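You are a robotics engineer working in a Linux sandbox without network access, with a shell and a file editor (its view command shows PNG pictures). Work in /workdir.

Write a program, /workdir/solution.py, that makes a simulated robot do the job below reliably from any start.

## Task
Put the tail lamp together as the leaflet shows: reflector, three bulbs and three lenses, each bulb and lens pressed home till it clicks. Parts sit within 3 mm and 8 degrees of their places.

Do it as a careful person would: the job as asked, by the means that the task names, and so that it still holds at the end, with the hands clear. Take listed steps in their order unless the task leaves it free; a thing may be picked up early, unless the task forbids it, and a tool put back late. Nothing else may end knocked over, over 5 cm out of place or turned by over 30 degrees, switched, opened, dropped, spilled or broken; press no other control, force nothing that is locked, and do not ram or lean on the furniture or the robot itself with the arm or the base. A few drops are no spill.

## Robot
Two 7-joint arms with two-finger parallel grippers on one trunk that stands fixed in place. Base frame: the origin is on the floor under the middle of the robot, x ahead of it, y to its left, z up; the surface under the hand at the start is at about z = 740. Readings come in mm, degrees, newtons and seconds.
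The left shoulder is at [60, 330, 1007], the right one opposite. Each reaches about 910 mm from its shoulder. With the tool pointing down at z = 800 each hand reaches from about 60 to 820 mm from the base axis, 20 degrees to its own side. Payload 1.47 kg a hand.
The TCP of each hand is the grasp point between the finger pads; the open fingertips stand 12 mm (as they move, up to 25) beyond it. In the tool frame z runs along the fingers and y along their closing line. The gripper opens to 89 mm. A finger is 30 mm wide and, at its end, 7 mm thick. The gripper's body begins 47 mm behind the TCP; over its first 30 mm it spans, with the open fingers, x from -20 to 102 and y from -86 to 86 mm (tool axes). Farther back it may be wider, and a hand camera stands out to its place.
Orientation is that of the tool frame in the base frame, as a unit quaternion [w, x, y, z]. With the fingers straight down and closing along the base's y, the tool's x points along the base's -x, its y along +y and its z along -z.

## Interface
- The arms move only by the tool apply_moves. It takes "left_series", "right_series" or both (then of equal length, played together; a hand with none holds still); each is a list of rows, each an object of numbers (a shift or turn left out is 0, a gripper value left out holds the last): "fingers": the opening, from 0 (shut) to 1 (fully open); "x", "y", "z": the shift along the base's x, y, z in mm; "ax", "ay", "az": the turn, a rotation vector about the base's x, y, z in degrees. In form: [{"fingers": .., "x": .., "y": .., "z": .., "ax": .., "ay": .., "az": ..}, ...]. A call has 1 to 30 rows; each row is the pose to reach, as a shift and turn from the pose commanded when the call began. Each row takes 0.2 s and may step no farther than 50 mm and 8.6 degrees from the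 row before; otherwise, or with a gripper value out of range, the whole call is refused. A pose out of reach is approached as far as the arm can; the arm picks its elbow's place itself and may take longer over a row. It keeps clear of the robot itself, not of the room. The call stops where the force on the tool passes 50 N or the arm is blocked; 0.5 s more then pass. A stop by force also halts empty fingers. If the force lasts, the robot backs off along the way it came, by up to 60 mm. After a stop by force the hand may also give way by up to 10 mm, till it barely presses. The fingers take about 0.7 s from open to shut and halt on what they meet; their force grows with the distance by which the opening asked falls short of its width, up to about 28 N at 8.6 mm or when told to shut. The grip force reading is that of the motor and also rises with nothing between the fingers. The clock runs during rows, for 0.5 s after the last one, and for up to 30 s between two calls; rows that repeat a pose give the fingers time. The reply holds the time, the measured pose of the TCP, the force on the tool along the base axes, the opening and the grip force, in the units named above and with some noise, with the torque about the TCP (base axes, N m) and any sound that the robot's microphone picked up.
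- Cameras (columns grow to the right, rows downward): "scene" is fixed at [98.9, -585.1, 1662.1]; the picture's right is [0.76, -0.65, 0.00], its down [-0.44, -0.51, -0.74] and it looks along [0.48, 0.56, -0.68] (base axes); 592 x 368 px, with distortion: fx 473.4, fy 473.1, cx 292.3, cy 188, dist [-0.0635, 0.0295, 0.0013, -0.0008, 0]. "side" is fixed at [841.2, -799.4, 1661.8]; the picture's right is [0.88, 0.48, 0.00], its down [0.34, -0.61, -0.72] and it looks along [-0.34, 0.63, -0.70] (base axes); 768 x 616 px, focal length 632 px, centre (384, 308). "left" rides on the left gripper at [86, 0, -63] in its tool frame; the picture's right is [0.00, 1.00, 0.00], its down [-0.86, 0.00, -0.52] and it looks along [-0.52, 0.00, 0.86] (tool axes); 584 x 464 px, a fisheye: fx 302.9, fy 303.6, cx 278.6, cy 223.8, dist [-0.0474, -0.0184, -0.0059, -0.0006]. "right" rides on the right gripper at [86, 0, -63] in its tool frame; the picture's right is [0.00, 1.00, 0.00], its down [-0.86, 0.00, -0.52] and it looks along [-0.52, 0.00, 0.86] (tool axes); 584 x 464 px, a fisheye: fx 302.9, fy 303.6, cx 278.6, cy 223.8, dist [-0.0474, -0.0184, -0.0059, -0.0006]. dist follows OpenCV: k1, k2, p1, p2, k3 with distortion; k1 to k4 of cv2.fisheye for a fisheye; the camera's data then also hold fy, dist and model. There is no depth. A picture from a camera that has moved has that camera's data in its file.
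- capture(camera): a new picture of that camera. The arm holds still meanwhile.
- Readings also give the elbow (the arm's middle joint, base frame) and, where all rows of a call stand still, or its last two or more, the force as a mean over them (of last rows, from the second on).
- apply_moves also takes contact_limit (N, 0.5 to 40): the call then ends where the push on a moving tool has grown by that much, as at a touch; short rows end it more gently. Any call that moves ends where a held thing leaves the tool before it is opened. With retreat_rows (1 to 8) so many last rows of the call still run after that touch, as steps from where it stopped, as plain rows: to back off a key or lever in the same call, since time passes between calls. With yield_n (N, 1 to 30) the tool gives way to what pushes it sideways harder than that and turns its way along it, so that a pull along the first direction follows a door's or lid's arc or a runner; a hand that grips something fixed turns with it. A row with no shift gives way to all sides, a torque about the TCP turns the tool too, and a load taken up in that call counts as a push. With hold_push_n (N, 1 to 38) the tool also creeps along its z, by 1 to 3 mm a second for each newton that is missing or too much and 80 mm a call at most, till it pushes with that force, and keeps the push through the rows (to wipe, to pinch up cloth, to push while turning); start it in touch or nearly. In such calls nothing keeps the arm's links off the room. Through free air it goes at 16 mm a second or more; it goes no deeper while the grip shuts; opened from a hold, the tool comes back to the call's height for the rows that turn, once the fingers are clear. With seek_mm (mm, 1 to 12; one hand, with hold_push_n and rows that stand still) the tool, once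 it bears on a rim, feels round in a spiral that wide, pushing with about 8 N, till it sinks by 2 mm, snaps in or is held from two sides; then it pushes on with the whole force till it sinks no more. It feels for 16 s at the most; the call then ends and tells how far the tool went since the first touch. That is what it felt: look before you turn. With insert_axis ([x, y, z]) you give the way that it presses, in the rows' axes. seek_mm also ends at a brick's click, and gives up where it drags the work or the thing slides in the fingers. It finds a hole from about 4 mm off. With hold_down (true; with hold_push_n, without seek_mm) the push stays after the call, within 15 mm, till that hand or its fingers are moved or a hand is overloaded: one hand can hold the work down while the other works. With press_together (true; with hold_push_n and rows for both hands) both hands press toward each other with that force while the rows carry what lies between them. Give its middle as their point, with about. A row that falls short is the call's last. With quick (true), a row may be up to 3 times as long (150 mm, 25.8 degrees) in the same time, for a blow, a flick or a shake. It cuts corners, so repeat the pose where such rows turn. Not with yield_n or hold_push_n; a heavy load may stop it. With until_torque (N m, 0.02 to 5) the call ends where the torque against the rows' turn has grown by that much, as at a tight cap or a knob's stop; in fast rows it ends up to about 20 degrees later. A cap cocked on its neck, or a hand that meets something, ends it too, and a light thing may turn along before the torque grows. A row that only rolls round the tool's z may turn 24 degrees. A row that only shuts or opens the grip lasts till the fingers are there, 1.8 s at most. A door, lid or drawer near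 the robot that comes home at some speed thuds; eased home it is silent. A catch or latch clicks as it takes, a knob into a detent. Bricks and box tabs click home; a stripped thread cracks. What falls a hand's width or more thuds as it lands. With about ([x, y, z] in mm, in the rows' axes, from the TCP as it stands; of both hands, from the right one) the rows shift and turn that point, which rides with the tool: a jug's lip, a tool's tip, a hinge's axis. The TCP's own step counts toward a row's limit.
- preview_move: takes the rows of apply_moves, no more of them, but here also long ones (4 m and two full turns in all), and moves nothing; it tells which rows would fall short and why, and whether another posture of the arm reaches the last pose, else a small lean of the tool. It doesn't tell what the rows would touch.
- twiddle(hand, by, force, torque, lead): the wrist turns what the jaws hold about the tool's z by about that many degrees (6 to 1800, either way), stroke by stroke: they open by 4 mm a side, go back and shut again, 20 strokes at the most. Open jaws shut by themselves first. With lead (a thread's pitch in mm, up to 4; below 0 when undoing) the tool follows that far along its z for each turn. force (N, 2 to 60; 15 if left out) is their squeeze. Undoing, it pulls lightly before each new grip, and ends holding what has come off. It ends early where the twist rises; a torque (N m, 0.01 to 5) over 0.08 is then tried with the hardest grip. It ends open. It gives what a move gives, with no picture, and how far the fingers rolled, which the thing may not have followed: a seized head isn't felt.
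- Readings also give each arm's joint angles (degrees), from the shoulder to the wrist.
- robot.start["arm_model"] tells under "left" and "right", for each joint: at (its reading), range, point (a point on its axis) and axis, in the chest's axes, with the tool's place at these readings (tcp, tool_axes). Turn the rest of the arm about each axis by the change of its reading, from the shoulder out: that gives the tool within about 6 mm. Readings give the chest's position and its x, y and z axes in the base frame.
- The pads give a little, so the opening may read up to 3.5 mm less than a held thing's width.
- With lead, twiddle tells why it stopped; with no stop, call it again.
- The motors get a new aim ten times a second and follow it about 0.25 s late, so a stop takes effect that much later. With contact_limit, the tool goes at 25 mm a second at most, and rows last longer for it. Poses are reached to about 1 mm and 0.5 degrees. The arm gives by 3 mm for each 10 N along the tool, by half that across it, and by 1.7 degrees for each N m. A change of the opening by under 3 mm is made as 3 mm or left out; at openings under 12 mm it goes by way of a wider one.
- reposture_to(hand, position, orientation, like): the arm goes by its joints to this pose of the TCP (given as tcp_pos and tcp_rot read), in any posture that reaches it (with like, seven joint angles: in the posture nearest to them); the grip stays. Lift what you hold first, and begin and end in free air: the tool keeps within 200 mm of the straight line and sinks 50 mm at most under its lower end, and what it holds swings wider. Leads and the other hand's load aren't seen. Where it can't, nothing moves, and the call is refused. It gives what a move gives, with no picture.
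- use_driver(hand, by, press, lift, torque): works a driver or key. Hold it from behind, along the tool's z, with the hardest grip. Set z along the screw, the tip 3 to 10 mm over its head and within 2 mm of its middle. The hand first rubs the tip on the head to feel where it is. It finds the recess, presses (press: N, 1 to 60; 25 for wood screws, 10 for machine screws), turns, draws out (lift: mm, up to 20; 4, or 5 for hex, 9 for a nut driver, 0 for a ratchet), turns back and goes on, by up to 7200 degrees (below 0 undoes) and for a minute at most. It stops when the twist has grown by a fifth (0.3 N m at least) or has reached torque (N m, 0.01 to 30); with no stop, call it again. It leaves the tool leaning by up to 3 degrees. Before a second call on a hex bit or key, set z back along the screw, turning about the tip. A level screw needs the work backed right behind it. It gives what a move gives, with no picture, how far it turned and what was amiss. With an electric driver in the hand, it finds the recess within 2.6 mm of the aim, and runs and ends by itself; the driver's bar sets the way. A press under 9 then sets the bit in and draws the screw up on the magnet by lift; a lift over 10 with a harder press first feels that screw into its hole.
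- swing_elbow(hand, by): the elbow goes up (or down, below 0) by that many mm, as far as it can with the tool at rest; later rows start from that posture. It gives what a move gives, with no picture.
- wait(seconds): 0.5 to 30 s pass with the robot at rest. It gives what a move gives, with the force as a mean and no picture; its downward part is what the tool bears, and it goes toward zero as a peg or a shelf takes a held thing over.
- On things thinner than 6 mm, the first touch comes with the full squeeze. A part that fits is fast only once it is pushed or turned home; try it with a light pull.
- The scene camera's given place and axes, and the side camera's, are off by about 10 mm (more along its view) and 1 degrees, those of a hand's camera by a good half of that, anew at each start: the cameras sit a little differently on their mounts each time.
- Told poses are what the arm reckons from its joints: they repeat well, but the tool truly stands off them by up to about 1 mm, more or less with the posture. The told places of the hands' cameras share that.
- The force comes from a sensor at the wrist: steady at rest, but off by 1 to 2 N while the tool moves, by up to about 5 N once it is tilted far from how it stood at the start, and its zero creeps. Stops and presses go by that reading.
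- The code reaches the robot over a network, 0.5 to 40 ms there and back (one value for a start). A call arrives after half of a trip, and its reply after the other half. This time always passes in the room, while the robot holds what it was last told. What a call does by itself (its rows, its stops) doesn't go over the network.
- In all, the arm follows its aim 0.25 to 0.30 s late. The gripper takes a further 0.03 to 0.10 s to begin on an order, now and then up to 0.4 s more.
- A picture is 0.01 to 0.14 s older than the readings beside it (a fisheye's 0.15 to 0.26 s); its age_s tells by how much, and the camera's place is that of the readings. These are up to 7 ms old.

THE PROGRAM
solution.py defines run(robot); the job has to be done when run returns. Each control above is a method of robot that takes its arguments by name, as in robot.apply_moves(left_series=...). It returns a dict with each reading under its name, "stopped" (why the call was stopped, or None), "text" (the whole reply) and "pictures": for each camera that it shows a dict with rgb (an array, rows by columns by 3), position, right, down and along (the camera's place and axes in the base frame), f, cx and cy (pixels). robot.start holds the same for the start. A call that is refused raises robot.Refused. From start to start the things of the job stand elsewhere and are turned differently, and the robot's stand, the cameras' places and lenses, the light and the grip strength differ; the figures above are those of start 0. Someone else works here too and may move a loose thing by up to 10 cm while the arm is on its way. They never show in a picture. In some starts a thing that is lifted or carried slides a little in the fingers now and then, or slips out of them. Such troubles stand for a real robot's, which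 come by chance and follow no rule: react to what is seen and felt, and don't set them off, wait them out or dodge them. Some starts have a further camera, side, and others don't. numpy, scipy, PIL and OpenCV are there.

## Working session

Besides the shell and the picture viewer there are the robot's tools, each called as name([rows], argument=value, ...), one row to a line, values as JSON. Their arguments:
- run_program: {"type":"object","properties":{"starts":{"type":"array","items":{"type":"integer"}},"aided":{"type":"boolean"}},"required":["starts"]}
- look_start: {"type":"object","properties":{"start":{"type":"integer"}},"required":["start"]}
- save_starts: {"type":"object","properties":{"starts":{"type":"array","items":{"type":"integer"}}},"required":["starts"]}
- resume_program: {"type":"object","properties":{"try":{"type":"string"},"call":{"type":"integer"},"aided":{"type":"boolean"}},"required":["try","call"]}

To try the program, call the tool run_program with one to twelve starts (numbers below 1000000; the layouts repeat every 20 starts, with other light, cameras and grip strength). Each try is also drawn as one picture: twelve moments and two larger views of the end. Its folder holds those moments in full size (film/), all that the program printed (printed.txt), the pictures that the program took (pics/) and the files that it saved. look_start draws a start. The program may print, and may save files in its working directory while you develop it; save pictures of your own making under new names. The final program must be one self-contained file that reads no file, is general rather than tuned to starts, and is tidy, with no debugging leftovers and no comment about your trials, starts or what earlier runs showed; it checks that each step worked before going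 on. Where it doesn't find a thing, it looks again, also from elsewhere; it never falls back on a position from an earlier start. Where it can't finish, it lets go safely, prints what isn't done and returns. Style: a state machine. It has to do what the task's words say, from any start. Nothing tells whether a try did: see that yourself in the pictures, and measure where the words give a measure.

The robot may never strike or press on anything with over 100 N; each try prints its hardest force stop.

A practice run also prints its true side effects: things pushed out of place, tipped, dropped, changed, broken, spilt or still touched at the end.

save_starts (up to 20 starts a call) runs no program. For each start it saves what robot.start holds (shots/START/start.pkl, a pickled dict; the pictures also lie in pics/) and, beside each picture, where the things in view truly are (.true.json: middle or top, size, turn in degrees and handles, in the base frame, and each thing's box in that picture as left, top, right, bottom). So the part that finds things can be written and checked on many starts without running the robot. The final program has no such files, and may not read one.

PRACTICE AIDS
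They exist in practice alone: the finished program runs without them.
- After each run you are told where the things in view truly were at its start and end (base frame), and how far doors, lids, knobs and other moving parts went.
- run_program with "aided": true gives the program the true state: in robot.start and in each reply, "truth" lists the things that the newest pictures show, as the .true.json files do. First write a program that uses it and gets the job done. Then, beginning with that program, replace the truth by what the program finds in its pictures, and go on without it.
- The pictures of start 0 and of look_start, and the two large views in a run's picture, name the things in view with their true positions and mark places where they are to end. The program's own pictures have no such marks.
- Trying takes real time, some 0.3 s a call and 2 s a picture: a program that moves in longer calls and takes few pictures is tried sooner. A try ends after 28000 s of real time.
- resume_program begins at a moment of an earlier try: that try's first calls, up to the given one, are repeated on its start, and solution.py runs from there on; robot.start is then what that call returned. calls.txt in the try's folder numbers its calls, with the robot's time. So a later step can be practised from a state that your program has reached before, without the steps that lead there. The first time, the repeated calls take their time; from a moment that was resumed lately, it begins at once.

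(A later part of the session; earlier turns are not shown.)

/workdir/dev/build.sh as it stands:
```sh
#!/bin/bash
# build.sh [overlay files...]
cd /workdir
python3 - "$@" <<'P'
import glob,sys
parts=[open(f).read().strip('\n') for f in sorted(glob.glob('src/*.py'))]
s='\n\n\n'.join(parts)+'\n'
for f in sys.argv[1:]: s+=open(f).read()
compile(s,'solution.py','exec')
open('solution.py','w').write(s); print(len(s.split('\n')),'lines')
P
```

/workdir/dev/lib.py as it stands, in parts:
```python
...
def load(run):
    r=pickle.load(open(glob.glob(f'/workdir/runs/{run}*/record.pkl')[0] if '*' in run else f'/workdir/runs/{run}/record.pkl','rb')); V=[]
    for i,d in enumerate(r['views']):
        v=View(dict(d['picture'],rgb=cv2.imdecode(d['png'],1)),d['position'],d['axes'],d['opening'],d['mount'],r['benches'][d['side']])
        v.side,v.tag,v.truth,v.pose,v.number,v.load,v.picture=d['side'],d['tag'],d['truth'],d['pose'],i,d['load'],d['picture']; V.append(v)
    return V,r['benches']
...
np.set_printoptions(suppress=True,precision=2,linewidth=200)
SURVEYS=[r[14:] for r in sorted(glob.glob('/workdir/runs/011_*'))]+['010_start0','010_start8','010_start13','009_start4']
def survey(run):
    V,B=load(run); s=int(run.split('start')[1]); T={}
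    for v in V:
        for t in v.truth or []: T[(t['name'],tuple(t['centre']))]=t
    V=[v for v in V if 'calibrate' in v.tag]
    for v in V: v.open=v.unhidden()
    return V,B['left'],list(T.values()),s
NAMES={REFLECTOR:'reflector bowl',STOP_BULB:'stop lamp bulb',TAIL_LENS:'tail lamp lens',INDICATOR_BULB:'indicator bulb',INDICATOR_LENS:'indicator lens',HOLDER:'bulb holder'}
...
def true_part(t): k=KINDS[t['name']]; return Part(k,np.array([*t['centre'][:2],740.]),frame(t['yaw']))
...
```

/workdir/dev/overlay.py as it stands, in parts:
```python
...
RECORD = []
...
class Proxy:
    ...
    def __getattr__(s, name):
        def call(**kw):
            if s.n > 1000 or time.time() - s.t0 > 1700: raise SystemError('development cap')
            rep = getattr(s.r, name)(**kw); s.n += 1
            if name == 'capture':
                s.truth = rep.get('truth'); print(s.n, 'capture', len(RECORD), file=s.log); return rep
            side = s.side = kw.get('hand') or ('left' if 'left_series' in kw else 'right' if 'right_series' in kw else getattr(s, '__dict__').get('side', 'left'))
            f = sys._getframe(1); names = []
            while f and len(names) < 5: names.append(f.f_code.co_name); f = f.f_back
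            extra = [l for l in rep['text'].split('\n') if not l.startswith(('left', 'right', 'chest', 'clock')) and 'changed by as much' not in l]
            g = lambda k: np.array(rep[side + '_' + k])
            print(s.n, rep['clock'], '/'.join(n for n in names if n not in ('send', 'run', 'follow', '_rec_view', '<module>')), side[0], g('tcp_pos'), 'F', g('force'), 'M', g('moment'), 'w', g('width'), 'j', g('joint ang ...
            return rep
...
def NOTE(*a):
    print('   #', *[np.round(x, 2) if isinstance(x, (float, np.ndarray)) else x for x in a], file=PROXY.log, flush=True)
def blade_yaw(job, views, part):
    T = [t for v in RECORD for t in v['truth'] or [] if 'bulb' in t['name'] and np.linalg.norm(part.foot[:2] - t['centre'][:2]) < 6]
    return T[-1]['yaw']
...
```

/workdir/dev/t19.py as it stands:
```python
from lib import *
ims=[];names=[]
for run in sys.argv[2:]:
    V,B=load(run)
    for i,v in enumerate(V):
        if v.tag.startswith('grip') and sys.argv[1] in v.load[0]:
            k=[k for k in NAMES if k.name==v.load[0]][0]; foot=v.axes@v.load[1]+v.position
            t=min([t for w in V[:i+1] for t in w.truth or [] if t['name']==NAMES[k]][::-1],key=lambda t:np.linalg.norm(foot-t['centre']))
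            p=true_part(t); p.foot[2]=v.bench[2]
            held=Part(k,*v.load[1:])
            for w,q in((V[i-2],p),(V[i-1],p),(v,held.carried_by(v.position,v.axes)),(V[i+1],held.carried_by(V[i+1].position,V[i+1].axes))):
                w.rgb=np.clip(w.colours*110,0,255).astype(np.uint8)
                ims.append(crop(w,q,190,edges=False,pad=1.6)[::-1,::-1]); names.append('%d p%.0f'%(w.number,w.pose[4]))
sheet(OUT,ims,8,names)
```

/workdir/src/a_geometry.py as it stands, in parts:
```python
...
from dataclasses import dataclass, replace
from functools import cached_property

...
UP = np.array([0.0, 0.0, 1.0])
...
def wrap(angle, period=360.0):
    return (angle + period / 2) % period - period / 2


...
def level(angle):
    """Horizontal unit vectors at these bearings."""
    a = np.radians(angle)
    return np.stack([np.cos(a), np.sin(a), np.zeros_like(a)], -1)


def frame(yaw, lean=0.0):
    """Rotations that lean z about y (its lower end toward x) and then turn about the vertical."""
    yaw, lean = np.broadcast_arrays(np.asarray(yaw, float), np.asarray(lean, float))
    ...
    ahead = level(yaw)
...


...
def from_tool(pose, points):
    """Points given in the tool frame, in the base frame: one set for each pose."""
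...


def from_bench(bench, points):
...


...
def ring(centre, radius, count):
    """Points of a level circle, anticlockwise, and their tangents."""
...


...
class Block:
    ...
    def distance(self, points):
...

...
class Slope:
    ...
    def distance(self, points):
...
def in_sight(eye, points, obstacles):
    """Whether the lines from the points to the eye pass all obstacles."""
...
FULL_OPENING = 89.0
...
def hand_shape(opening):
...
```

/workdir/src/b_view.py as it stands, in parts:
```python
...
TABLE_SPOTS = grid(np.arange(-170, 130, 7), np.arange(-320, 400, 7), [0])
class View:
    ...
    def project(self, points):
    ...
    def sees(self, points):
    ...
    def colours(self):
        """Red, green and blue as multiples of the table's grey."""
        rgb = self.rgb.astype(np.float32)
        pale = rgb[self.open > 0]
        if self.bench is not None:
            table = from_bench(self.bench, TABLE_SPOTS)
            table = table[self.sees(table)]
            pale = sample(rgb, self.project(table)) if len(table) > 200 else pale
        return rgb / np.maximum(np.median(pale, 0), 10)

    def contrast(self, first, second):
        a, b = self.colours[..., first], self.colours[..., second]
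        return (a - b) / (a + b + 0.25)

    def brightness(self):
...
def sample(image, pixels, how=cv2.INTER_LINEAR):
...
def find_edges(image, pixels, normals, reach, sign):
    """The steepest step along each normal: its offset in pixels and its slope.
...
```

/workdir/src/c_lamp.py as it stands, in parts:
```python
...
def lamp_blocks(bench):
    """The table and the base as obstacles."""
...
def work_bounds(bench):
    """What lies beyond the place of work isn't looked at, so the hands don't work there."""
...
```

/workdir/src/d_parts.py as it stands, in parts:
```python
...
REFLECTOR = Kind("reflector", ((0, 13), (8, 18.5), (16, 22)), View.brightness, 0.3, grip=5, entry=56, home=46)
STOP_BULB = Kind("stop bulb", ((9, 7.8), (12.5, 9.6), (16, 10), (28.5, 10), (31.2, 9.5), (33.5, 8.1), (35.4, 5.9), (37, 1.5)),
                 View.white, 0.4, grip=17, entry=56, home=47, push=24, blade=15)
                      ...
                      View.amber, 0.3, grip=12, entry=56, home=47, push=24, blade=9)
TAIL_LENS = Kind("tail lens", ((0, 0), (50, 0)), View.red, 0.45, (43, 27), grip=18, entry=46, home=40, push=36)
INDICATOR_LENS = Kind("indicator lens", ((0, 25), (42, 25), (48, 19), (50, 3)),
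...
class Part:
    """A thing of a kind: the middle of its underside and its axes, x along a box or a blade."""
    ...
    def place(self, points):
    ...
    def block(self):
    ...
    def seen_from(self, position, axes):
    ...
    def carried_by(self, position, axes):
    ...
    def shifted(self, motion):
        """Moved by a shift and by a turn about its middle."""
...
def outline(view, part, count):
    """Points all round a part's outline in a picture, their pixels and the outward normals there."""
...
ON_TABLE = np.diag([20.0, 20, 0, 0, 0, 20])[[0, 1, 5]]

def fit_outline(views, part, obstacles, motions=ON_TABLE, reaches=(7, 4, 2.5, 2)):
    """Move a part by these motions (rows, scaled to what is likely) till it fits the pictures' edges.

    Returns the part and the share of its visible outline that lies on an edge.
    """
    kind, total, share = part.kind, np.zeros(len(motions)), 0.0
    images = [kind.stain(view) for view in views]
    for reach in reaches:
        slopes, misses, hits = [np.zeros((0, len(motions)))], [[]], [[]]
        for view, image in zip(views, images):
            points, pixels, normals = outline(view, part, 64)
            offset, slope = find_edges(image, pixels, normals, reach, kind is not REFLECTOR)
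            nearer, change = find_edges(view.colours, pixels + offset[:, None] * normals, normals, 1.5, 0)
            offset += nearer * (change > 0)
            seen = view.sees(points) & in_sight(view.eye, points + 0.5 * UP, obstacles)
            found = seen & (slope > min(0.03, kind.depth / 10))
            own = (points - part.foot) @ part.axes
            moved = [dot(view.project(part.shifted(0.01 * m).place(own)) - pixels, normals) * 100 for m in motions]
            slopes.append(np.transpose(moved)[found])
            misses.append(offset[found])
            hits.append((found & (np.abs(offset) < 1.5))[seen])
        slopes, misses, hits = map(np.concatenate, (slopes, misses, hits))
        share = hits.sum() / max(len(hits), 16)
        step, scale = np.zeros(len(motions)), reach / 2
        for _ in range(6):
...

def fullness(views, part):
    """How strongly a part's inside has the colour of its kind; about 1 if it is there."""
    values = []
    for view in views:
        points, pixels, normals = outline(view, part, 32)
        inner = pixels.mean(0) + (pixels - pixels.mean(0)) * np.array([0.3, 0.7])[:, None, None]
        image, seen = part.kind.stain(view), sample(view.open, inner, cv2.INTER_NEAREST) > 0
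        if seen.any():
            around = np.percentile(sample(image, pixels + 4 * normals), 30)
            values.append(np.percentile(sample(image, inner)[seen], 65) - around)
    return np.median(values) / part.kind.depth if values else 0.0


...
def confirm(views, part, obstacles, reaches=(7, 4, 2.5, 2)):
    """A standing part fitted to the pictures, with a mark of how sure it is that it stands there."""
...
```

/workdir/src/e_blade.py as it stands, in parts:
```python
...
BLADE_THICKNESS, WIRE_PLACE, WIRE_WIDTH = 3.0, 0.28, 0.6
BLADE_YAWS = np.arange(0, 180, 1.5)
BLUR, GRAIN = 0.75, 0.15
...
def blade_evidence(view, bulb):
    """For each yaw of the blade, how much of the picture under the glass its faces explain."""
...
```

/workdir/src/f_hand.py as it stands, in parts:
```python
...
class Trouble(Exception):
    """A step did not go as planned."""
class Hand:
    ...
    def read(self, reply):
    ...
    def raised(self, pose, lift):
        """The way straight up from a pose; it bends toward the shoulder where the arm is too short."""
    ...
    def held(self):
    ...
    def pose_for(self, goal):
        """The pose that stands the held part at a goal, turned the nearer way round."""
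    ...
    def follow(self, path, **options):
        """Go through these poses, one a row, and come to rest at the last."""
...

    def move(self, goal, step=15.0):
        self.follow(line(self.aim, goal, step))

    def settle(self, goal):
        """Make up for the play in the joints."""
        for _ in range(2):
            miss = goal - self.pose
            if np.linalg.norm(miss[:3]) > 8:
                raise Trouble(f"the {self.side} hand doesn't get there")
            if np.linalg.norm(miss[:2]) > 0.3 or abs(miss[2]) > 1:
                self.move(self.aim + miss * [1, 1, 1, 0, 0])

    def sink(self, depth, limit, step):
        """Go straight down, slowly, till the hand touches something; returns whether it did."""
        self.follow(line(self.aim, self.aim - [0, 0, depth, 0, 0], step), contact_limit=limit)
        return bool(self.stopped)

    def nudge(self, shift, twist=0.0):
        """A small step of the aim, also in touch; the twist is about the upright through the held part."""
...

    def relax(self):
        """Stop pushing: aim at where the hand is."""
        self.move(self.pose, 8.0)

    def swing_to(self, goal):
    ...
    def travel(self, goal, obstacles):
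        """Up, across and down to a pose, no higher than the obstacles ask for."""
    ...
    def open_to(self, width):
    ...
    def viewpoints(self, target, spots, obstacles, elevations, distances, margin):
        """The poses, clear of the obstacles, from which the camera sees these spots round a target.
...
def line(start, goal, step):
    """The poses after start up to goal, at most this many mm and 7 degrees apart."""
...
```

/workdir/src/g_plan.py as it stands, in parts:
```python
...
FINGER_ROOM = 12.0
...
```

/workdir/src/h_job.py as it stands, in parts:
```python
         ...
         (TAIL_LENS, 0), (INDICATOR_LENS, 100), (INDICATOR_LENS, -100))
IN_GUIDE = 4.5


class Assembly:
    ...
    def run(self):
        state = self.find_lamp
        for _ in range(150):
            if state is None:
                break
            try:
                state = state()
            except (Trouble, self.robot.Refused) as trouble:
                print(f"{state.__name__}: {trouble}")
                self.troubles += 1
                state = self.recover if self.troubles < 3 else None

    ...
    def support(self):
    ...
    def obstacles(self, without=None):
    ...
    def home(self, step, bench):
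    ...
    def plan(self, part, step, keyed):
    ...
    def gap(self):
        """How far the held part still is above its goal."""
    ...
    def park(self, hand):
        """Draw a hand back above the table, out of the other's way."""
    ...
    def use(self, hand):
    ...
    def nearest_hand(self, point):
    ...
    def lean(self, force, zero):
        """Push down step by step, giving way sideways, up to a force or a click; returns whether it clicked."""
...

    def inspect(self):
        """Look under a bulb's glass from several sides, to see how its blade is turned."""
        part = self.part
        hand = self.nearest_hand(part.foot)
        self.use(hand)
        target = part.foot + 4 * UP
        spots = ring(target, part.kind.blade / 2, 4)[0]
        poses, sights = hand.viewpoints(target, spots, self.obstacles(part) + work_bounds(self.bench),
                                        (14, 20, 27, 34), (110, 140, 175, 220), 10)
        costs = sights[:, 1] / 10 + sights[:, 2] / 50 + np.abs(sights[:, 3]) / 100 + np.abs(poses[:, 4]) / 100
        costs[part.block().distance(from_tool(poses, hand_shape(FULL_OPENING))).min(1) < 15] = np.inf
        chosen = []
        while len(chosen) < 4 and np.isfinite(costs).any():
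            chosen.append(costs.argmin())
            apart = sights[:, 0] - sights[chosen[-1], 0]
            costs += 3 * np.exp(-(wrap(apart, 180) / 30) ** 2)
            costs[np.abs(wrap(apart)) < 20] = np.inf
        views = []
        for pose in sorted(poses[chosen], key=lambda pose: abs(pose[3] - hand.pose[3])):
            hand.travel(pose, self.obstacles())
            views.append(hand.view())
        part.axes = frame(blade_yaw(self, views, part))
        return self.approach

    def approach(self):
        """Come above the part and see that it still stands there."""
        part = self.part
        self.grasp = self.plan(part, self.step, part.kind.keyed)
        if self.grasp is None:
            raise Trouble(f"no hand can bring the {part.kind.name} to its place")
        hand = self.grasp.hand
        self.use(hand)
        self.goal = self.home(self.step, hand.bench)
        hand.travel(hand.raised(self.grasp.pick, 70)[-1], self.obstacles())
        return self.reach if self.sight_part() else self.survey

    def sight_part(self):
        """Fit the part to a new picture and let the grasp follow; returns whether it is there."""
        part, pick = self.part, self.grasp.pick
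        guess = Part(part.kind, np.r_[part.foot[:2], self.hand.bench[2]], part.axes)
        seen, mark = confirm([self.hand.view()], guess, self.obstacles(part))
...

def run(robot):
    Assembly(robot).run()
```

View /workdir/pics/v1.png

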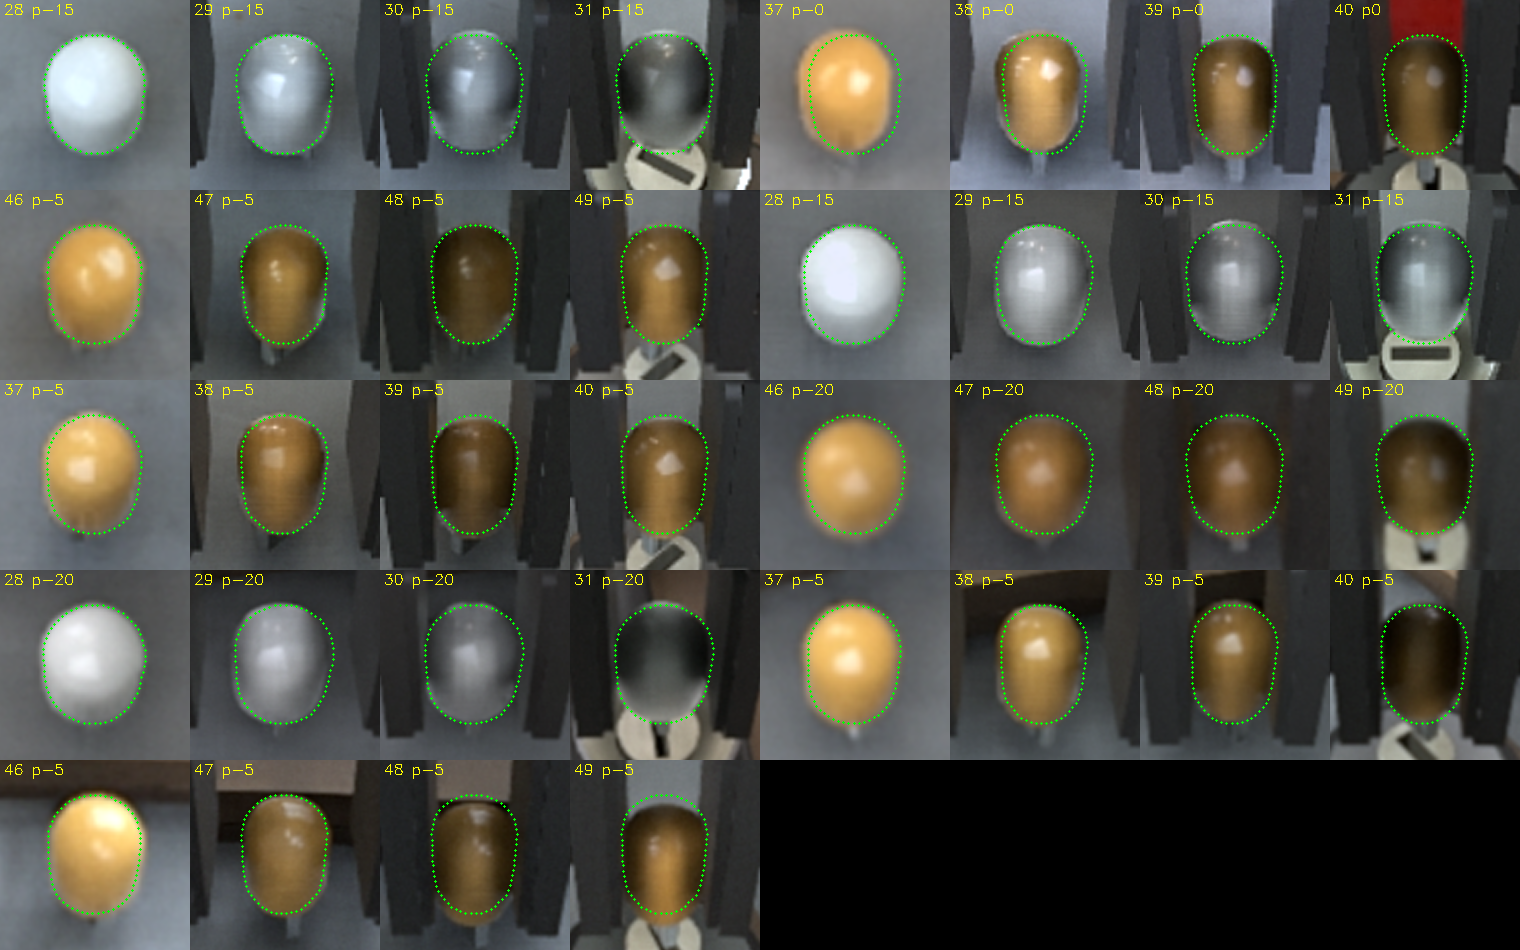

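```bash
cd /workdir/dev && cat > t20.py <<'E'
from lib import *
# truth of the held part against the belief
for run in sys.argv[1:]:
    V,B=load(run)
    for i,v in enumerate(V):
        if v.load:
            k=[k for k in NAMES if k.name==v.load[0]][0]; h=Part(k,*v.load[1:]).carried_by(v.position,v.axes); mid=h.place(np.array([0,0,k.height/2]))
            T=[t for t in v.truth or [] if t['name']==NAMES[k]]
            if not T: print(run,i,k.name,'unseen'); continue
            t=min(T,key=lambda t:np.linalg.norm(mid-t['centre']))
            print(run,i,v.tag[:5],k.name,'p%.0f'%v.pose[4],((t['centre']-mid)@frame(v.pose[3])).round(1),'yaw %.0f'%(wrap(t['yaw']-h.yaw,180)*k.keyed),'tilt',t['tilt'],'w',v.opening)
E
python3 t20.py 012_start0 012_start1 012_start2 | grep -v grip; python3 t19.py "tail" 012_start0 012_start1 012_start2; grep -A22 'sight tail' ../runs/012_start1/log.txt | cut -c1-150 | tail -22
```

```text
012_start0 22 carry reflector p5 [-0.1  0.6 -0.2] yaw 0 tilt 0 w 44.0
012_start0 31 carry stop bulb p-15 [ 0.9 -0.3  0.5] yaw 0 tilt 0 w 19.6
012_start0 40 carry indicator bulb p0 [-1.2 -0.8  0.4] yaw -0 tilt 0 w 14.8
012_start0 49 carry indicator bulb p-5 [0.3 0.  0.5] yaw 0 tilt 1 w 14.8
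012_start0 54 carry tail lens p-5 [-0.2 -1.2  0.1] yaw -0 tilt 0 w 54.0
012_start0 59 carry indicator lens p-10 [-0.2 -0.4  0.8] yaw -0 tilt 0 w 49.2
012_start0 64 carry indicator lens p30 [-0.9  0.4  0.1] yaw 0 tilt 0 w 49.6
012_start1 22 carry reflector p5 [-0.1  0.1 -0.1] yaw 0 tilt 0 w 43.2
012_start1 31 carry stop bulb p-15 [ 1.6 -1.   0.8] yaw -1 tilt 0 w 20.1
012_start1 40 carry indicator bulb p-5 [-0.  -0.2  0.1] yaw -1 tilt 0 w 14.8
012_start1 49 carry indicator bulb p-20 [-0.3 -0.2  0.8] yaw 1 tilt 1 w 14.8
012_start1 54 carry tail lens p-5 [-0.1  0.3 -6.1] yaw 0 tilt 0 w 54.1
012_start2 22 carry reflector p5 [ 0.4  0.2 -0.5] yaw 0 tilt 0 w 43.9
012_start2 31 carry stop bulb p-20 [ 0.4 -0.1 -1.6] yaw 0 tilt 1 w 19.6
012_start2 40 carry indicator bulb p-5 [ 0.6 -0.2 -0.4] yaw 1 tilt 0 w 14.4
012_start2 49 carry indicator bulb p-5 [-2.4  0.5  0.3] yaw 0 tilt 0 w 14.8
012_start2 54 carry tail lens p-5 [-0.6 -0.3 -5.6] yaw -0 tilt 0 w 54.0
012_start2 59 carry indicator lens p-0 [-0.  -0.5  0.8] yaw 0 tilt 0 w 49.7
012_start2 64 carry indicator lens p-5 [-1.2  0.4 -0.4] yaw -0 tilt 0 w 50.1
263 349.1 open_to/grip l [610.6 248.3 780.7] F [ 0.1 -0.7  0.4] M [0.13 0.01 0.  ] w 54.1 j [  7  28   1 113   2  34 -21] 
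264 350.1 view/grip l [610.6 248.3 780.7] F [ 0.1 -0.9  0.3] M [0.15 0.01 0.01] w 54.1 j [  7  28   1 113   2  34 -21] 
265 capture 53
266 352.1 travel/carry l [610.7 248.3 900.7] F [ 0.  -0.9 -0.3] M [ 0.15 -0.01  0.  ] w 54.1 j [  7  17   1 108   2  50 -20] 
267 354.6 swing_to/travel/carry l [691.   51.2 900.2] F [ 0.2 -1.3 -0.8] M [ 0.19  0.03 -0.01] w 54.1 j [ 22  48   2  58   3  72 -68] 
268 356.6 travel/carry l [690.2  50.4 873.2] F [ 0.  -0.9 -0.2] M [ 0.14  0.01 -0.01] w 54.1 j [ 22  49   2  61   3  68 -69] 
269 357.6 move/carry l [690.2  50.4 873.2] F [ 0.  -0.8 -0.2] M [ 0.14 -0.01 -0.01] w 54.1 j [ 22  49   2  61   3  68 -69] 
270 358.6 view/carry l [690.2  50.4 873.2] F [ 0.  -0.9 -0.2] M [ 0.15  0.01 -0.01] w 54.1 j [ 22  49   2  61   3  68 -69] 
271 capture 54
272 359.5 move/seat l [690.2  50.4 873.2] F [ 0.  -1.  -0.1] M [0.15 0.01 0.  ] w 54.1 j [ 22  49   2  61   3  68 -69] 
273 362.5 sink/seat l [690.5  50.5 829.5] F [ 0.1 -0.9 -0.2] M [0.14 0.02 0.  ] w 54.1 j [ 21  52   2  64   4  63 -69] 
274 363.6 move/settle/seat l [689.8  50.2 830.3] F [ 0.4  0.7 -0.4] M [ 0.2   0.   -0.03] w 54.1 j [ 21  51   2  64   3  63 -69] 
275 364.6 move/settle/seat l [690.3  50.1 829.5] F [-0.2  1.8  0.5] M [ 0.3   0.04 -0.04] w 54.1 j [ 21  52   2  63   3  63 -69] 
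276 365.7 sink/seat l [690.2  49.9 828.5] F [0.7 1.6 0. ] M [ 0.21 -0.03 -0.04] w 54.1 j [ 21  52   2  63   3  63 -69] 
   # touch (0, 0) 7.8 [0.04 0.35 7.8 ]
277 366.9 nudge/lean/seat l [690.3  49.8 828.3] F [-1.6  3.4  3. ] M [ 0.29  0.01 -0.03] w 54.1 j [ 22  52   2  63   3  63 -69] 
278 368.0 nudge/lean/seat l [690.2  49.8 828.3] F [-0.5  2.6  4.1] M [ 0.33  0.06 -0.03] w 54.1 j [ 22  52   2  63   3  63 -69] 
   # leaned 7.6
279 369.2 nudge/seat l [689.9  50.2 828.4] F [-0.4  3.1  4.2] M [ 0.41  0.09 -0.53] w 54.1 j [ 21  51   2  64   3  63 -68] 
   # twist 1.5 7.7
280 370.4 nudge/seat l [690.1  49.9 828.3] F [-1.5  4.6  4.3] M [ 0.16  0.16 -1.19] w 54.1 j [ 22  52   2  64   3  63 -68] 
   # twist 1.5 7.6
```

View /workdir/pics/v1.png

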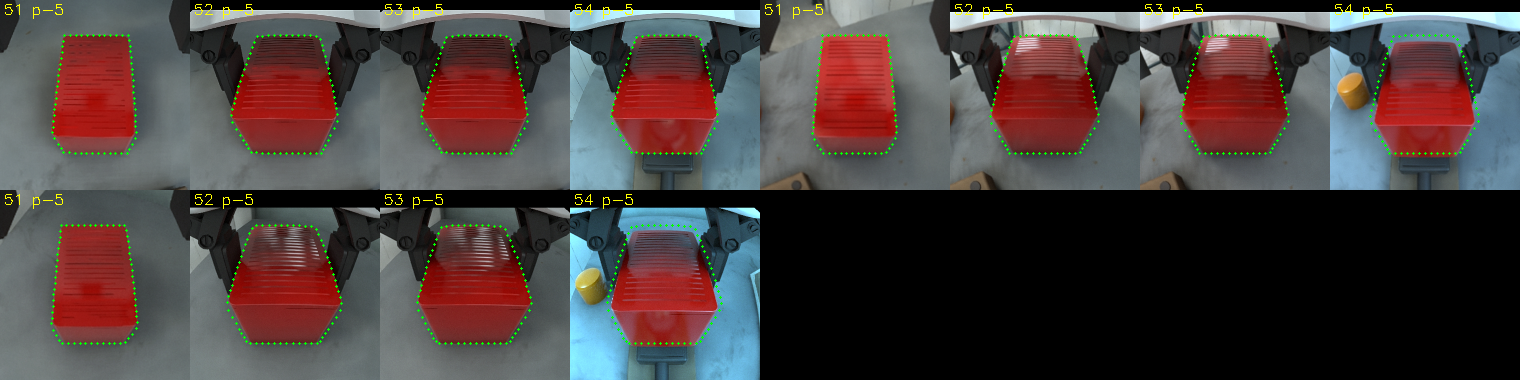

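```bash
cd /workdir && python3 - <<'E'
p='src/b_view.py'; s=open(p).read()
old=s[s.index('        pale = rgb[self.open > 0]'):s.index('    def contrast')]
new='''        pale = rgb[self.open > 0]
        if self.bench is not None:
            table = from_bench(self.bench, TABLE_SPOTS)
            table = sample(rgb, self.project(table))[self.sees(table)]
            table = table[table.max(1) < 1.8 * table.min(1)]
            pale = table if len(table) > 100 else pale
        return rgb / np.maximum(np.median(pale, 0), 10)

'''
s=s.replace(old,new); open(p,'w').write(s)
p='src/d_parts.py'; s=open(p).read()
s=s.replace('''def fit_outline(views, part, obstacles, motions=ON_TABLE, reaches=(7, 4, 2.5, 2)):''','''def edges_round(view, part, obstacles, reach, shaded):
    """The edges near a part's outline: its points, pixels and normals, their offsets, which are in view, which are found."""
    kind = part.kind
    points, pixels, normals = outline(view, part, 64)
    if kind is REFLECTOR or shaded and kind is STOP_BULB:
        offset, slope = find_edges(view.brightness(), pixels, normals, reach, 0)
    else:
        offset, slope = find_edges(kind.stain(view), pixels, normals, reach, 1)
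    nearer, change = find_edges(view.colours, pixels + offset[:, None] * normals, normals, 1.5, 0)
    seen = view.sees(points) & in_sight(view.eye, points + 0.5 * UP, obstacles)
    return points, pixels, normals, offset + nearer * (change > 0), seen, seen & (slope > min(0.03, kind.depth / 10))


def fit_outline(views, part, obstacles, motions=ON_TABLE, reaches=(7, 4, 2.5, 2), shaded=False):''')
old=s[s.index('    kind, total, share = part.kind'):s.index('            own = (points')]
new='''    total, share = np.zeros(len(motions)), 0.0
    for reach in reaches:
        slopes, misses, hits = [np.zeros((0, len(motions)))], [[]], [[]]
        for view in views:
            points, pixels, normals, offset, seen, found = edges_round(view, part, obstacles, reach, shaded)
'''
s=s.replace(old,new)
open(p,'w').write(s)
p='src/b_view.py'; s=open(p).read()
s=s.replace("from functools import cached_property","")
open(p,'w').write(s)
E
cd dev && cat > t21.py <<'E'
from lib import *
rng=np.random.default_rng(0)
for run in sys.argv[1:]:
    V,B=load(run)
    for i,v in enumerate(V):
        if v.tag.startswith('grip'):
            k=[k for k in NAMES if k.name==v.load[0]][0]; foot=v.axes@v.load[1]+v.position
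            t=min([t for w in V[:i+1] for t in w.truth or [] if t['name']==NAMES[k]][::-1],key=lambda t:np.linalg.norm(foot-t['centre']))
            p=true_part(t); p.foot[2]=v.bench[2]; o=''
            for w in V[i-2:i]:
                for shaded in (False,True)[:1+(k is STOP_BULB)]:
                    R=[fit_outline([w],p.shifted(np.r_[1.5*level(a),0,0,0]),[],ON_TABLE[:2+k.boxy],shaded=shaded) for a in(0,90,180,270)]
                    e=np.array([(q.foot-p.foot)@frame(v.pose[3]) for q,_ in R])[:,:2]
                    neg=max(fit_outline([w],p.shifted(np.r_[d*level(v.pose[3]+180),0,0,0]),[],ON_TABLE[:2+k.boxy],shaded=shaded)[1] for d in(k.width+8,k.width+20))
                    o+=' | %5.1f %5.1f ~%.1f s%.2f n%.2f'%(*np.median(e,0),e.std(0).max(),min(s for _,s in R),neg)
            print(run[4:],k.name[-9:],o)
E
python3 t21.py 012_start0 012_start1 012_start2
```

```text
start0 reflector  |  -0.5  -0.5 ~0.0 s0.95 n0.11 |   0.6  -0.4 ~0.1 s0.58 n0.09
start0 stop bulb  |  -0.2  -0.3 ~0.0 s1.00 n0.05 |  -0.2  -0.3 ~0.0 s1.00 n0.12 |  -0.4  -0.4 ~0.0 s0.77 n0.09 |  -0.3  -0.4 ~0.0 s0.89 n0.11
start0 ator bulb  |   0.5   1.6 ~0.0 s0.92 n0.00 |   0.6   1.3 ~0.0 s0.86 n0.00
start0 ator bulb  |  -0.3  -0.0 ~0.0 s0.86 n0.00 |  -1.0   0.1 ~0.0 s0.80 n0.00
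start0 tail lens  |  -0.3   0.9 ~0.0 s0.83 n0.22 |  -0.2   0.1 ~1.3 s0.43 n0.25
start0 ator lens  |  -0.2   0.6 ~0.0 s0.80 n0.06 |  -0.0   0.6 ~0.0 s0.51 n0.02
start0 ator lens  |   1.0  -0.2 ~0.0 s0.80 n0.00 |   1.3  -0.2 ~0.0 s0.77 n0.09
start1 reflector  |   0.9   0.2 ~0.0 s1.00 n0.09 |   0.8   0.3 ~0.0 s0.66 n0.06
start1 stop bulb  |  -0.4   0.6 ~0.0 s1.00 n0.03 |  -0.4   0.6 ~0.0 s1.00 n0.12 |  -0.5   0.6 ~0.0 s0.84 n0.09 |  -0.6   0.6 ~0.0 s0.94 n0.11
start1 ator bulb  |   0.1   0.7 ~0.0 s0.95 n0.00 |  -0.3   0.7 ~0.0 s0.83 n0.00
start1 ator bulb  |  -0.8   0.2 ~0.0 s0.89 n0.00 |  -0.9   0.5 ~0.0 s0.78 n0.00
start1 tail lens  |  -0.1  -0.3 ~0.0 s0.84 n0.17 |   0.2   0.1 ~0.6 s0.48 n0.25
start2 reflector  |  -0.2  -0.3 ~0.0 s0.75 n0.11 |  -0.3  -0.5 ~0.4 s0.47 n0.03
start2 stop bulb  |  -0.1   0.4 ~0.0 s1.00 n0.05 |  -0.1   0.4 ~0.0 s1.00 n0.09 |  -0.1   0.9 ~0.0 s0.84 n0.02 |  -0.1   0.9 ~0.0 s0.89 n0.11
start2 ator bulb  |  -0.2   0.5 ~0.0 s0.97 n0.00 |  -0.9   0.9 ~0.0 s0.75 n0.00
start2 ator bulb  |   2.1  -0.4 ~1.1 s0.70 n0.00 |   0.3  -0.6 ~1.1 s0.62 n0.00
start2 tail lens  |   0.4  -0.0 ~0.0 s0.83 n0.17 |   0.6   0.1 ~0.7 s0.47 n0.23
start2 ator lens  |  -0.0   0.4 ~0.0 s0.70 n0.00 |  -0.1   0.3 ~0.0 s0.68 n0.02
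start2 ator lens  |   0.7  -0.0 ~0.0 s0.72 n0.03 |   0.8   0.2 ~0.0 s0.50 n0.11
```

```bash
cd /workdir/dev && python3 - <<'E'
import re
s=open('lib.py').read()
s=s.replace("V=[v for v in V if 'calibrate' in v.tag]","V=V[:next((i for i,v in enumerate(V) if 'approach' in v.tag),len(V))]; V=[v for v in V if 'calibrate' in v.tag or 'survey' in v.tag]")
s=s.replace("    for v in V:\n        for t in v.truth","    for v in V[:20]:\n        for t in v.truth")
s=s.replace("+['010_start0',","+['012_start0','012_start1','012_start2','010_start0',")
open('lib.py','w').write(s)
E
python3 t12.py
```

```text
1  | 0.83/0.3#0 x0.02 | 0.81/1.0#0 0.83/1.6#1 x0.06 | 0.98/1.0#0 x0.33 | 0.90/1.4#0 x0.29 | 0.93/0.4#0 x0.31 | 0.92/1.2#0 0.83/2.0#1 x0.00 10.3s
10  | 0.71/1.2#0 x0.02 | 0.70/0.4#0 0.85/0.7#1 x0.06 | 0.95/1.0#0 x0.28 | 0.90/1.2#0 x0.20 | 0.92/1.3#0 x0.00 | 0.91/1.0#0 0.97/0.4#1 x0.00 10.6s
2  | 0.79/0.2#0 x0.04 | 0.82/1.2#0 0.80/0.6#1 x0.07 | 1.00/0.4#0 x0.30 | 0.96/0.7#0 x0.20 | 1.00/0.5#0 x0.16 | 0.93/0.6#0 0.97/0.5#1 x0.00 10.4s
3  | 0.93/0.9#0 x0.15 | 0.86/1.5#0 0.85/0.4#1 x0.15 | 0.99/0.9#0 x0.36 | 0.97/0.8#0 x0.48 | 0.99/0.3#0 x0.50 | 0.99/0.5#0 0.96/0.8#1 x0.00 8.9s
5  | 0.83/0.2#0 x0.01 | 0.73/0.3#0 0.89/0.9#1 x0.06 | 0.98/0.6#0 x0.34 | 0.97/0.9#0 x0.29 | 0.95/0.6#0 x0.25 | 0.98/0.7#0 0.96/0.4#1 x0.01 10.8s
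6  | 0.86/0.3#0 x0.00 | 0.74/0.3#0 0.77/1.1#1 x0.07 | 0.95/0.4#0 x0.06 | 0.96/0.4#0 x0.45 | 0.88/1.2#0 x0.25 | 0.92/0.6#0 0.86/0.9#1 x0.00 10.3s
7  | 0.90/0.6#0 x0.01 | 0.79/1.0#0 0.82/1.1#1 x0.08 | 0.97/0.6#0 x0.33 | 0.93/0.4#0 x0.32 | 0.87/0.7#0 x0.33 | 0.95/0.3#0 0.76/1.0#1 x0.00 10.4s
9  | 0.86/0.5#0 x0.01 | 0.83/0.4#0 0.83/0.8#1 x0.07 | 0.97/0.2#0 x0.31 | 0.93/0.1#0 x0.29 | 1.00/0.4#0 x0.37 | 0.95/0.7#0 0.93/0.4#1 x0.00 10.4s
0  | 0.87/0.9#0 x0.07 | 0.86/0.6#0 0.86/1.1#1 x0.08 | 0.94/0.2#0 x0.32 | 0.89/0.6#0 x0.29 | 0.94/0.4#0 x0.00 | 0.85/0.5#0 0.94/0.3#1 x0.00 10.7s
1  | 0.89/0.5#0 x0.03 | 0.84/0.7#0 0.87/1.7#1 x0.07 | 0.96/1.0#0 x0.34 | 0.93/1.4#0 x0.33 | 0.98/0.8#0 x0.22 | 0.94/1.0#0 0.91/1.7#1 x0.00 10.6s
2  | 0.77/0.5#0 x0.04 | 0.80/1.7#0 0.78/0.5#1 x0.07 | 0.98/0.4#0 x0.32 | 0.95/0.4#0 x0.23 | 1.00/0.3#0 x0.21 | 0.97/0.8#0 0.96/0.7#1 x0.00 10.6s
0  | 0.76/1.5#0 x0.08 | 0.82/0.5#0 0.79/1.2#1 x0.07 | 0.90/0.8#0 x0.32 | 0.91/0.9#0 x0.30 | 0.94/0.3#0 x0.29 | 0.86/0.2#0 0.90/0.5#1 x0.01 10.7s
8  | 0.69/1.3#0 x0.02 | 0.63/2.0#0 0.49/0.9#1 x0.05 | 0.72/1.4#0 x0.35 | 0.85/1.8#0 x0.17 | 0.91/1.1#0 x0.38 | 0.77/1.8#0 0.56/2.1#1 x0.00 10.5s
13  | 0.72/1.3#0 x0.02 | 0.67/3.0#0 0.51/3.2#1 x0.05 | 0.69/4.1#0 x0.27 | 0.69/1.2#0 x0.48 | 0.87/1.1#0 x0.32 | 0.88/2.4#0 0.58/3.3#1 x0.00 8.6s
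4  | 0.74/0.8#0 x0.05 | 0.76/0.7#0 0.75/1.1#1 x0.06 | 0.80/1.3#0 x0.35 | 0.83/1.4#0 x0.40 | 0.91/0.6#0 x0.09 | 0.78/0.3#0 0.86/0.7#1 x0.00 10.8s
```

```bash
cd /workdir && python3 - <<'E'
p='src/d_parts.py'; s=open(p).read()
s=s.replace('''def fullness(views, part):''','''def fit_slide(view, part):
    """A held part fitted to a picture after it may have slid down in the fingers, and how well it fits."""
    sinking = np.array([[0, 0, 6.0, 0, 0, 0]])
    fits = [fit_outline([view], part.shifted(-slide * sinking[0] / 6), [], sinking, (5, 3, 2), True) for slide in range(0, 16, 3)]
    return max(fits, key=lambda fit: fit[1] - 0.01 * abs(fit[0].foot[2] - part.foot[2]))


def fullness(views, part):''')
open(p,'w').write(s)
E
cd dev && cat > t22.py <<'E'
from lib import *
for run in sys.argv[1:]:
    V,B=load(run)
    for i,v in enumerate(V):
        if v.tag.startswith('grip') and i+1<len(V) and V[i+1].load:
            k=[k for k in NAMES if k.name==v.load[0]][0]; load_=Part(k,*v.load[1:]); w=V[i+1]
            h0=load_.carried_by(v.position,v.axes)
            h0,_=fit_outline([V[i-1]],h0,[],ON_TABLE[:2],shaded=True); load_=h0.seen_from(v.position,v.axes); load_.foot[1]=0
            h0=load_.carried_by(v.position,v.axes)
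            h=load_.carried_by(w.position,w.axes); mid=h.place(np.array([0,0,k.height/2]))
            t=min([t for t in w.truth or [] if t['name']==NAMES[k]],key=lambda t:np.linalg.norm(mid-t['centre']))
            a,sa=fit_slide(v,h0); b,sb=fit_slide(w,h)
            print(run[4:],k.name[-9:],'true',((t['centre']-mid)@frame(w.pose[3])).round(1),'grip %.1f s%.2f hover %.1f s%.2f'%(a.foot[2]-h0.foot[2],sa,b.foot[2]-h.foot[2],sb))
E
python3 t22.py 012_start0 012_start1 012_start2
```

```text
start0 reflector true [-0.1  0.6 -0.2] grip -0.4 s0.55 hover -0.5 s0.51
start0 stop bulb true [ 0.2 -0.3  0.5] grip 0.8 s0.94 hover -0.0 s0.97
start0 ator bulb true [ 0.  -0.8  0.4] grip 0.3 s1.00 hover 0.2 s1.00
start0 ator bulb true [1.2 0.  0.5] grip 1.0 s0.93 hover 0.9 s0.96
start0 tail lens true [-0.2 -1.2  0.1] grip -0.1 s0.50 hover -0.5 s0.50
start0 ator lens true [-0.2 -0.4  0.8] grip 1.3 s0.74 hover 1.2 s0.88
start0 ator lens true [-0.7  0.4  0.1] grip -0.0 s0.74 hover -0.1 s0.72
start1 reflector true [-0.1  0.1 -0.1] grip 0.2 s0.56 hover 0.1 s0.51
start1 stop bulb true [ 1.  -1.   0.8] grip 0.7 s1.00 hover -0.0 s0.91
start1 ator bulb true [ 1.1 -0.2  0.1] grip 0.0 s0.89 hover -0.0 s1.00
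start1 ator bulb true [ 0.8 -0.2  0.8] grip 0.2 s0.90 hover 0.8 s0.93
start1 tail lens true [-0.1  0.3 -6.1] grip -0.1 s0.50 hover -7.6 s0.58
start2 reflector true [ 0.4  0.2 -0.5] grip -0.7 s0.53 hover 0.0 s0.49
start2 stop bulb true [-0.2 -0.1 -1.6] grip -0.0 s1.00 hover 0.4 s0.91
start2 ator bulb true [ 0.8 -0.2 -0.4] grip 0.8 s0.67 hover 0.8 s0.85
start2 ator bulb true [-1.2  0.5  0.3] grip -2.4 s0.72 hover -1.4 s0.90
start2 tail lens true [-0.6 -0.3 -5.6] grip 0.0 s0.47 hover -6.0 s0.58
start2 ator lens true [-0.  -0.5  0.8] grip 0.2 s0.65 hover 0.2 s0.84
start2 ator lens true [-1.2  0.4 -0.4] grip 0.1 s0.59 hover -0.5 s0.73
```

```bash
cd /workdir && python3 - <<'E'
p='src/f_hand.py'; s=open(p).read()
old=s[s.index('    def move(self, goal'):s.index('    def sink(')]
new='''    def move(self, goal, step=15.0):
        """A straight move through free air, made up once for the play in the joints."""
        self.follow(line(self.aim, goal, step))
        miss = goal[:3] - self.position
        if np.linalg.norm(miss) > 8:
            raise Trouble(f"the {self.side} hand doesn't get there")
        if np.linalg.norm(miss[:2]) > 1:
            self.nudge(0.7 * miss)

'''
s=s.replace(old,new)
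s=s.replace("        self.move(self.pose, 8.0)\n","        self.follow(line(self.aim, self.pose, 8.0))\n")
s=s.replace('''    def relax(self):''','''    def rise(self, lift):
        self.follow(self.raised(self.pose, lift)[1:])

    def relax(self):''')
open(p,'w').write(s)

p='src/d_parts.py'; s=open(p).read()
s=s.replace("grip=18, entry=46, home=40","grip=18, entry=44.5, home=40")
open(p,'w').write(s)

p='src/e_blade.py'; s=open(p).read()
s=s.replace("BLADE_YAWS = np.arange(0, 180, 1.5)","BLADE_YAWS = np.arange(0, 180, 1.0)")
open(p,'w').write(s)

p='src/h_job.py'; s=open(p).read()
a=s.index('    def inspect(self):'); b=s.index('def run(robot)')
new='''    def inspect(self):
        """Look under a bulb's glass from several sides, to see how its blade is turned."""
        bulb = self.part
        hand = self.nearest_hand(bulb.foot)
        self.use(hand)
        bulb.foot[2] = hand.bench[2]
        spots = ring(bulb.foot + 1.5 * UP, bulb.kind.blade / 2 + 2, 4)[0]
        poses, sights = hand.viewpoints(bulb.foot + 4 * UP, spots, self.obstacles(bulb) + work_bounds(self.bench),
                                        (14, 20, 27, 34), (110, 140, 175, 220), 10)
        costs = sights[:, 1] / 10 + sights[:, 2] / 50 + np.abs(sights[:, 3]) / 100 + np.abs(poses[:, 4]) / 100
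        costs[bulb.block().distance(from_tool(poses, hand_shape(FULL_OPENING))).min(1) < 15] = np.inf
        chosen = []
        while len(chosen) < 4 and np.isfinite(costs).any():
            chosen.append(costs.argmin())
            apart = sights[:, 0] - sights[chosen[-1], 0]
            costs += 3 * np.exp(-(wrap(apart, 180) / 30) ** 2)
            costs[np.abs(wrap(apart)) < 20] = np.inf
        if not chosen:
            raise Trouble(f"the blade of the {bulb.kind.name} can't be seen")
        views = []
        for pose in sorted(poses[chosen], key=lambda pose: abs(pose[3] - hand.pose[3])):
            hand.travel(pose, self.obstacles())
            views.append(hand.view())
            seen, share = fit_outline(views[-1:], bulb, self.obstacles(bulb), ON_TABLE[:2] / 10, shaded=True)
            NOTE('low', seen.foot - bulb.foot, share)
            if share < 0.3:
                raise Trouble(f"the {bulb.kind.name} is no longer where it stood")
        bulb.foot = fit_outline(views, bulb, self.obstacles(bulb), ON_TABLE[:2], shaded=True)[0].foot
        evidence = sum(blade_evidence(view, bulb) for view in views)
        bulb.axes = frame(BLADE_YAWS[evidence.argmax()])
        NOTE('blade', bulb.yaw, evidence.max(), TRUE_YAW(bulb))
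        return self.approach

    def approach(self):
        """Come above the part and see that it still stands there."""
        part = self.part
        self.grasp = self.plan(part, self.step, part.kind.keyed)
        if self.grasp is None:
            raise Trouble(f"no hand can bring the {part.kind.name} to its place")
        hand = self.grasp.hand
        self.use(hand)
        self.goal = self.home(self.step, hand.bench)
        hand.travel(hand.raised(self.grasp.pick, 80)[-1], self.obstacles())
        self.sight_part()
        return self.reach

    def sight_part(self):
        """Fit the part to a new picture and let the grasp follow it."""
        part, pick = self.part, self.grasp.pick
        guess = Part(part.kind, np.r_[part.foot[:2], self.hand.bench[2]], part.axes)
        motions = ON_TABLE[:2 + part.kind.boxy] / 10
        seen, share = fit_outline([self.hand.view()], guess, self.obstacles(part), motions, shaded=True)
        NOTE('sight', part.kind.name, seen.foot - part.foot, wrap(seen.yaw - part.yaw), share)
        if share < 0.35:
            raise Trouble(f"the {part.kind.name} is no longer where it stood")
        pick[:4] = *(seen.foot + seen.axes @ part.axes.T @ (pick[:3] - part.foot)), pick[3] + wrap(seen.yaw - part.yaw)
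        part.foot, part.axes = seen.foot, seen.axes

    def reach(self):
        """Lower the open fingers round the part and centre them on it."""
        hand, pick, kind = self.hand, self.grasp.pick, self.part.kind
        hand.open_to(kind.width + FINGER_ROOM)
        above = kind.height - kind.grip + 8
        hand.follow(hand.raised(pick, 80)[-2:1:-1])
        hand.move(pick + [0, 0, above, 0, 0])
        self.sight_part()
        hand.follow(line(hand.aim, pick, 4), contact_limit=3)
        if hand.stopped:
            raise Trouble(f"the fingers met something at the {kind.name}")
        self.sight_part()
        if abs((pick[:3] - hand.position) @ hand.axes[:, 1]) > 0.7:
            hand.nudge(0.7 * (pick[:3] - hand.position))
        return self.grip

    def grip(self):
        hand, part = self.hand, self.part
        hand.open_to(0)
        if abs(hand.opening - part.kind.width) > 3:
            hand.open_to(part.kind.width + FINGER_ROOM)
            raise Trouble(f"the fingers didn't close on the {part.kind.name}")
        yaw = part.yaw + wrap(hand.pose[3] - part.yaw, 180) * part.kind.boxy
        hand.load = Part(part.kind, part.foot, frame(yaw)).seen_from(hand.position, hand.axes)
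        hand.load.foot[1] = 0
        self.parts.remove(part)
        hand.view()
        return self.carry

    def carry(self):
        """Bring the part above its place, clear of what it has to pass over, and see how it sits in the fingers."""
        hand, goal = self.hand, self.goal
        top = max(block.top for block in self.support() if block.distance(goal.foot - 40 * UP) < 0)
        lift = top + 14 - goal.foot[2]
        hand.travel(hand.raised(self.grasp.place, lift)[-1], self.obstacles())
        hand.move(hand.raised(hand.pose_for(goal), lift)[-1])
        seen, share = fit_slide(hand.view(), hand.held())
        NOTE('slide', seen.foot - hand.held().foot, share)
        if share > 0.35 and seen.foot[2] < hand.held().foot[2] - 2:
            hand.load = seen.seen_from(hand.position, hand.axes)
        return self.seat

    def touch_down(self, offset, twist):
        """Lower the held part at an offset from its goal till it touches; returns the gap that is left."""
        hand, goal = self.hand, self.goal
        place = hand.pose_for(Part(goal.kind, goal.foot + frame(self.bench[3]) @ [*offset, 0], frame(goal.yaw + twist)))
        hand.move(place + [0, 0, max(self.gap(), self.highest + 2.5), 0, 0])
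        self.zero = hand.force
        if self.gap() < self.highest + 8 or not hand.sink(self.gap() - self.highest - 4, 3, 4):
            hand.sink(self.gap() + 3, 2.5, 1.5)
        NOTE('touch', offset, twist, self.gap(), hand.held().foot - goal.foot)
        return self.gap()

    def seat(self):
        """Lower the part into its guide; where it catches, feel round for the way in."""
        hand, kind = self.hand, self.goal.kind
        depth = self.highest = kind.entry - kind.home
        inside = lambda: self.gap() < self.highest - 0.5 * depth
        for offset in OFFSETS:
            self.touch_down(offset, 0)
            if not inside():
                self.lean(5, self.zero)
                NOTE('leaned', self.gap())
            self.highest = max(self.highest, self.gap())
            for twist in [1.5] * 3 + [-1.5] * 6 if kind.blade and (offset == (0, 0) or self.gap() < self.highest - 0.6) else []:
                if not inside():
                    hand.nudge(np.zeros(3), twist)
                    NOTE('twist', twist, self.gap())
            if inside():
                return self.press
            hand.relax()
            hand.rise(self.highest + 2.5 - self.gap())
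        raise Trouble(f"the {kind.name} doesn't go in")

    def press(self):
        """Push the part home till it clicks; the reflector only has to lie on its seat."""
        hand, kind = self.hand, self.part.kind
        clicked = self.lean(kind.push or 4, self.zero)
        NOTE('pressed', kind.name, clicked, hand.force - self.zero, self.gap(), hand.held().foot - self.goal.foot)
        hand.relax()
        if kind.push and not clicked:
            raise Trouble(f"the {kind.name} didn't click")
        return self.release

    def release(self):
        hand = self.hand
        hand.load = None
        hand.open_to(self.part.kind.width + FINGER_ROOM)
        hand.rise(70)
        hand.open_to(FULL_OPENING)
        self.fitted.append(self.goal)
        self.steps.remove(self.step)
        return self.check

    def check(self):
        seen, mark = confirm([self.hand.view()], self.goal, lamp_blocks(self.bench)[:2])
        NOTE('check', seen.foot - self.goal.foot, mark)
        return self.choose

    def recover(self):
        hand = self.hand
        if hand.load is not None:
            return None
        hand.rise(max(self.bench[2] + 130 - hand.position[2], 10))
        hand.open_to(FULL_OPENING)
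        return self.survey

    def finish(self):
        for hand in self.workers:
            self.park(hand)
        return None


'''
s=s[:a]+new+s[b:]
s=s.replace("IN_GUIDE = 4.5\n","OFFSETS = ((0, 0), (1.5, 0), (-1.5, 0), (0, 1.5), (0, -1.5), (3, 0), (-3, 0), (0, 0), (0, 3), (0, -3),\n           (2, 2), (-2, 2), (-2, -2), (2, -2))\n")
s=s.replace("self.troubles < 3","self.troubles < 5").replace("range(150)","range(110)")
open(p,'w').write(s)
p='dev/overlay.py'; s=open(p).read()
a=s.index('def blade_yaw'); b=s.index('def run(robot)')
s=s[:a]+'''def TRUE_YAW(part):
    T = [t for v in RECORD for t in v['truth'] or [] if 'bulb' in t['name'] and np.linalg.norm(part.foot[:2] - t['centre'][:2]) < 6]
    return wrap(part.yaw - T[-1]['yaw'], 180) if T else None
'''+s[b:]
s=s.replace("s.n > 1000 or time.time() - s.t0 > 1700","s.n > 750 or time.time() - s.t0 > 1700")
open(p,'w').write(s)
E
dev/build.sh dev/overlay.py
```

```text
1394 lines
```

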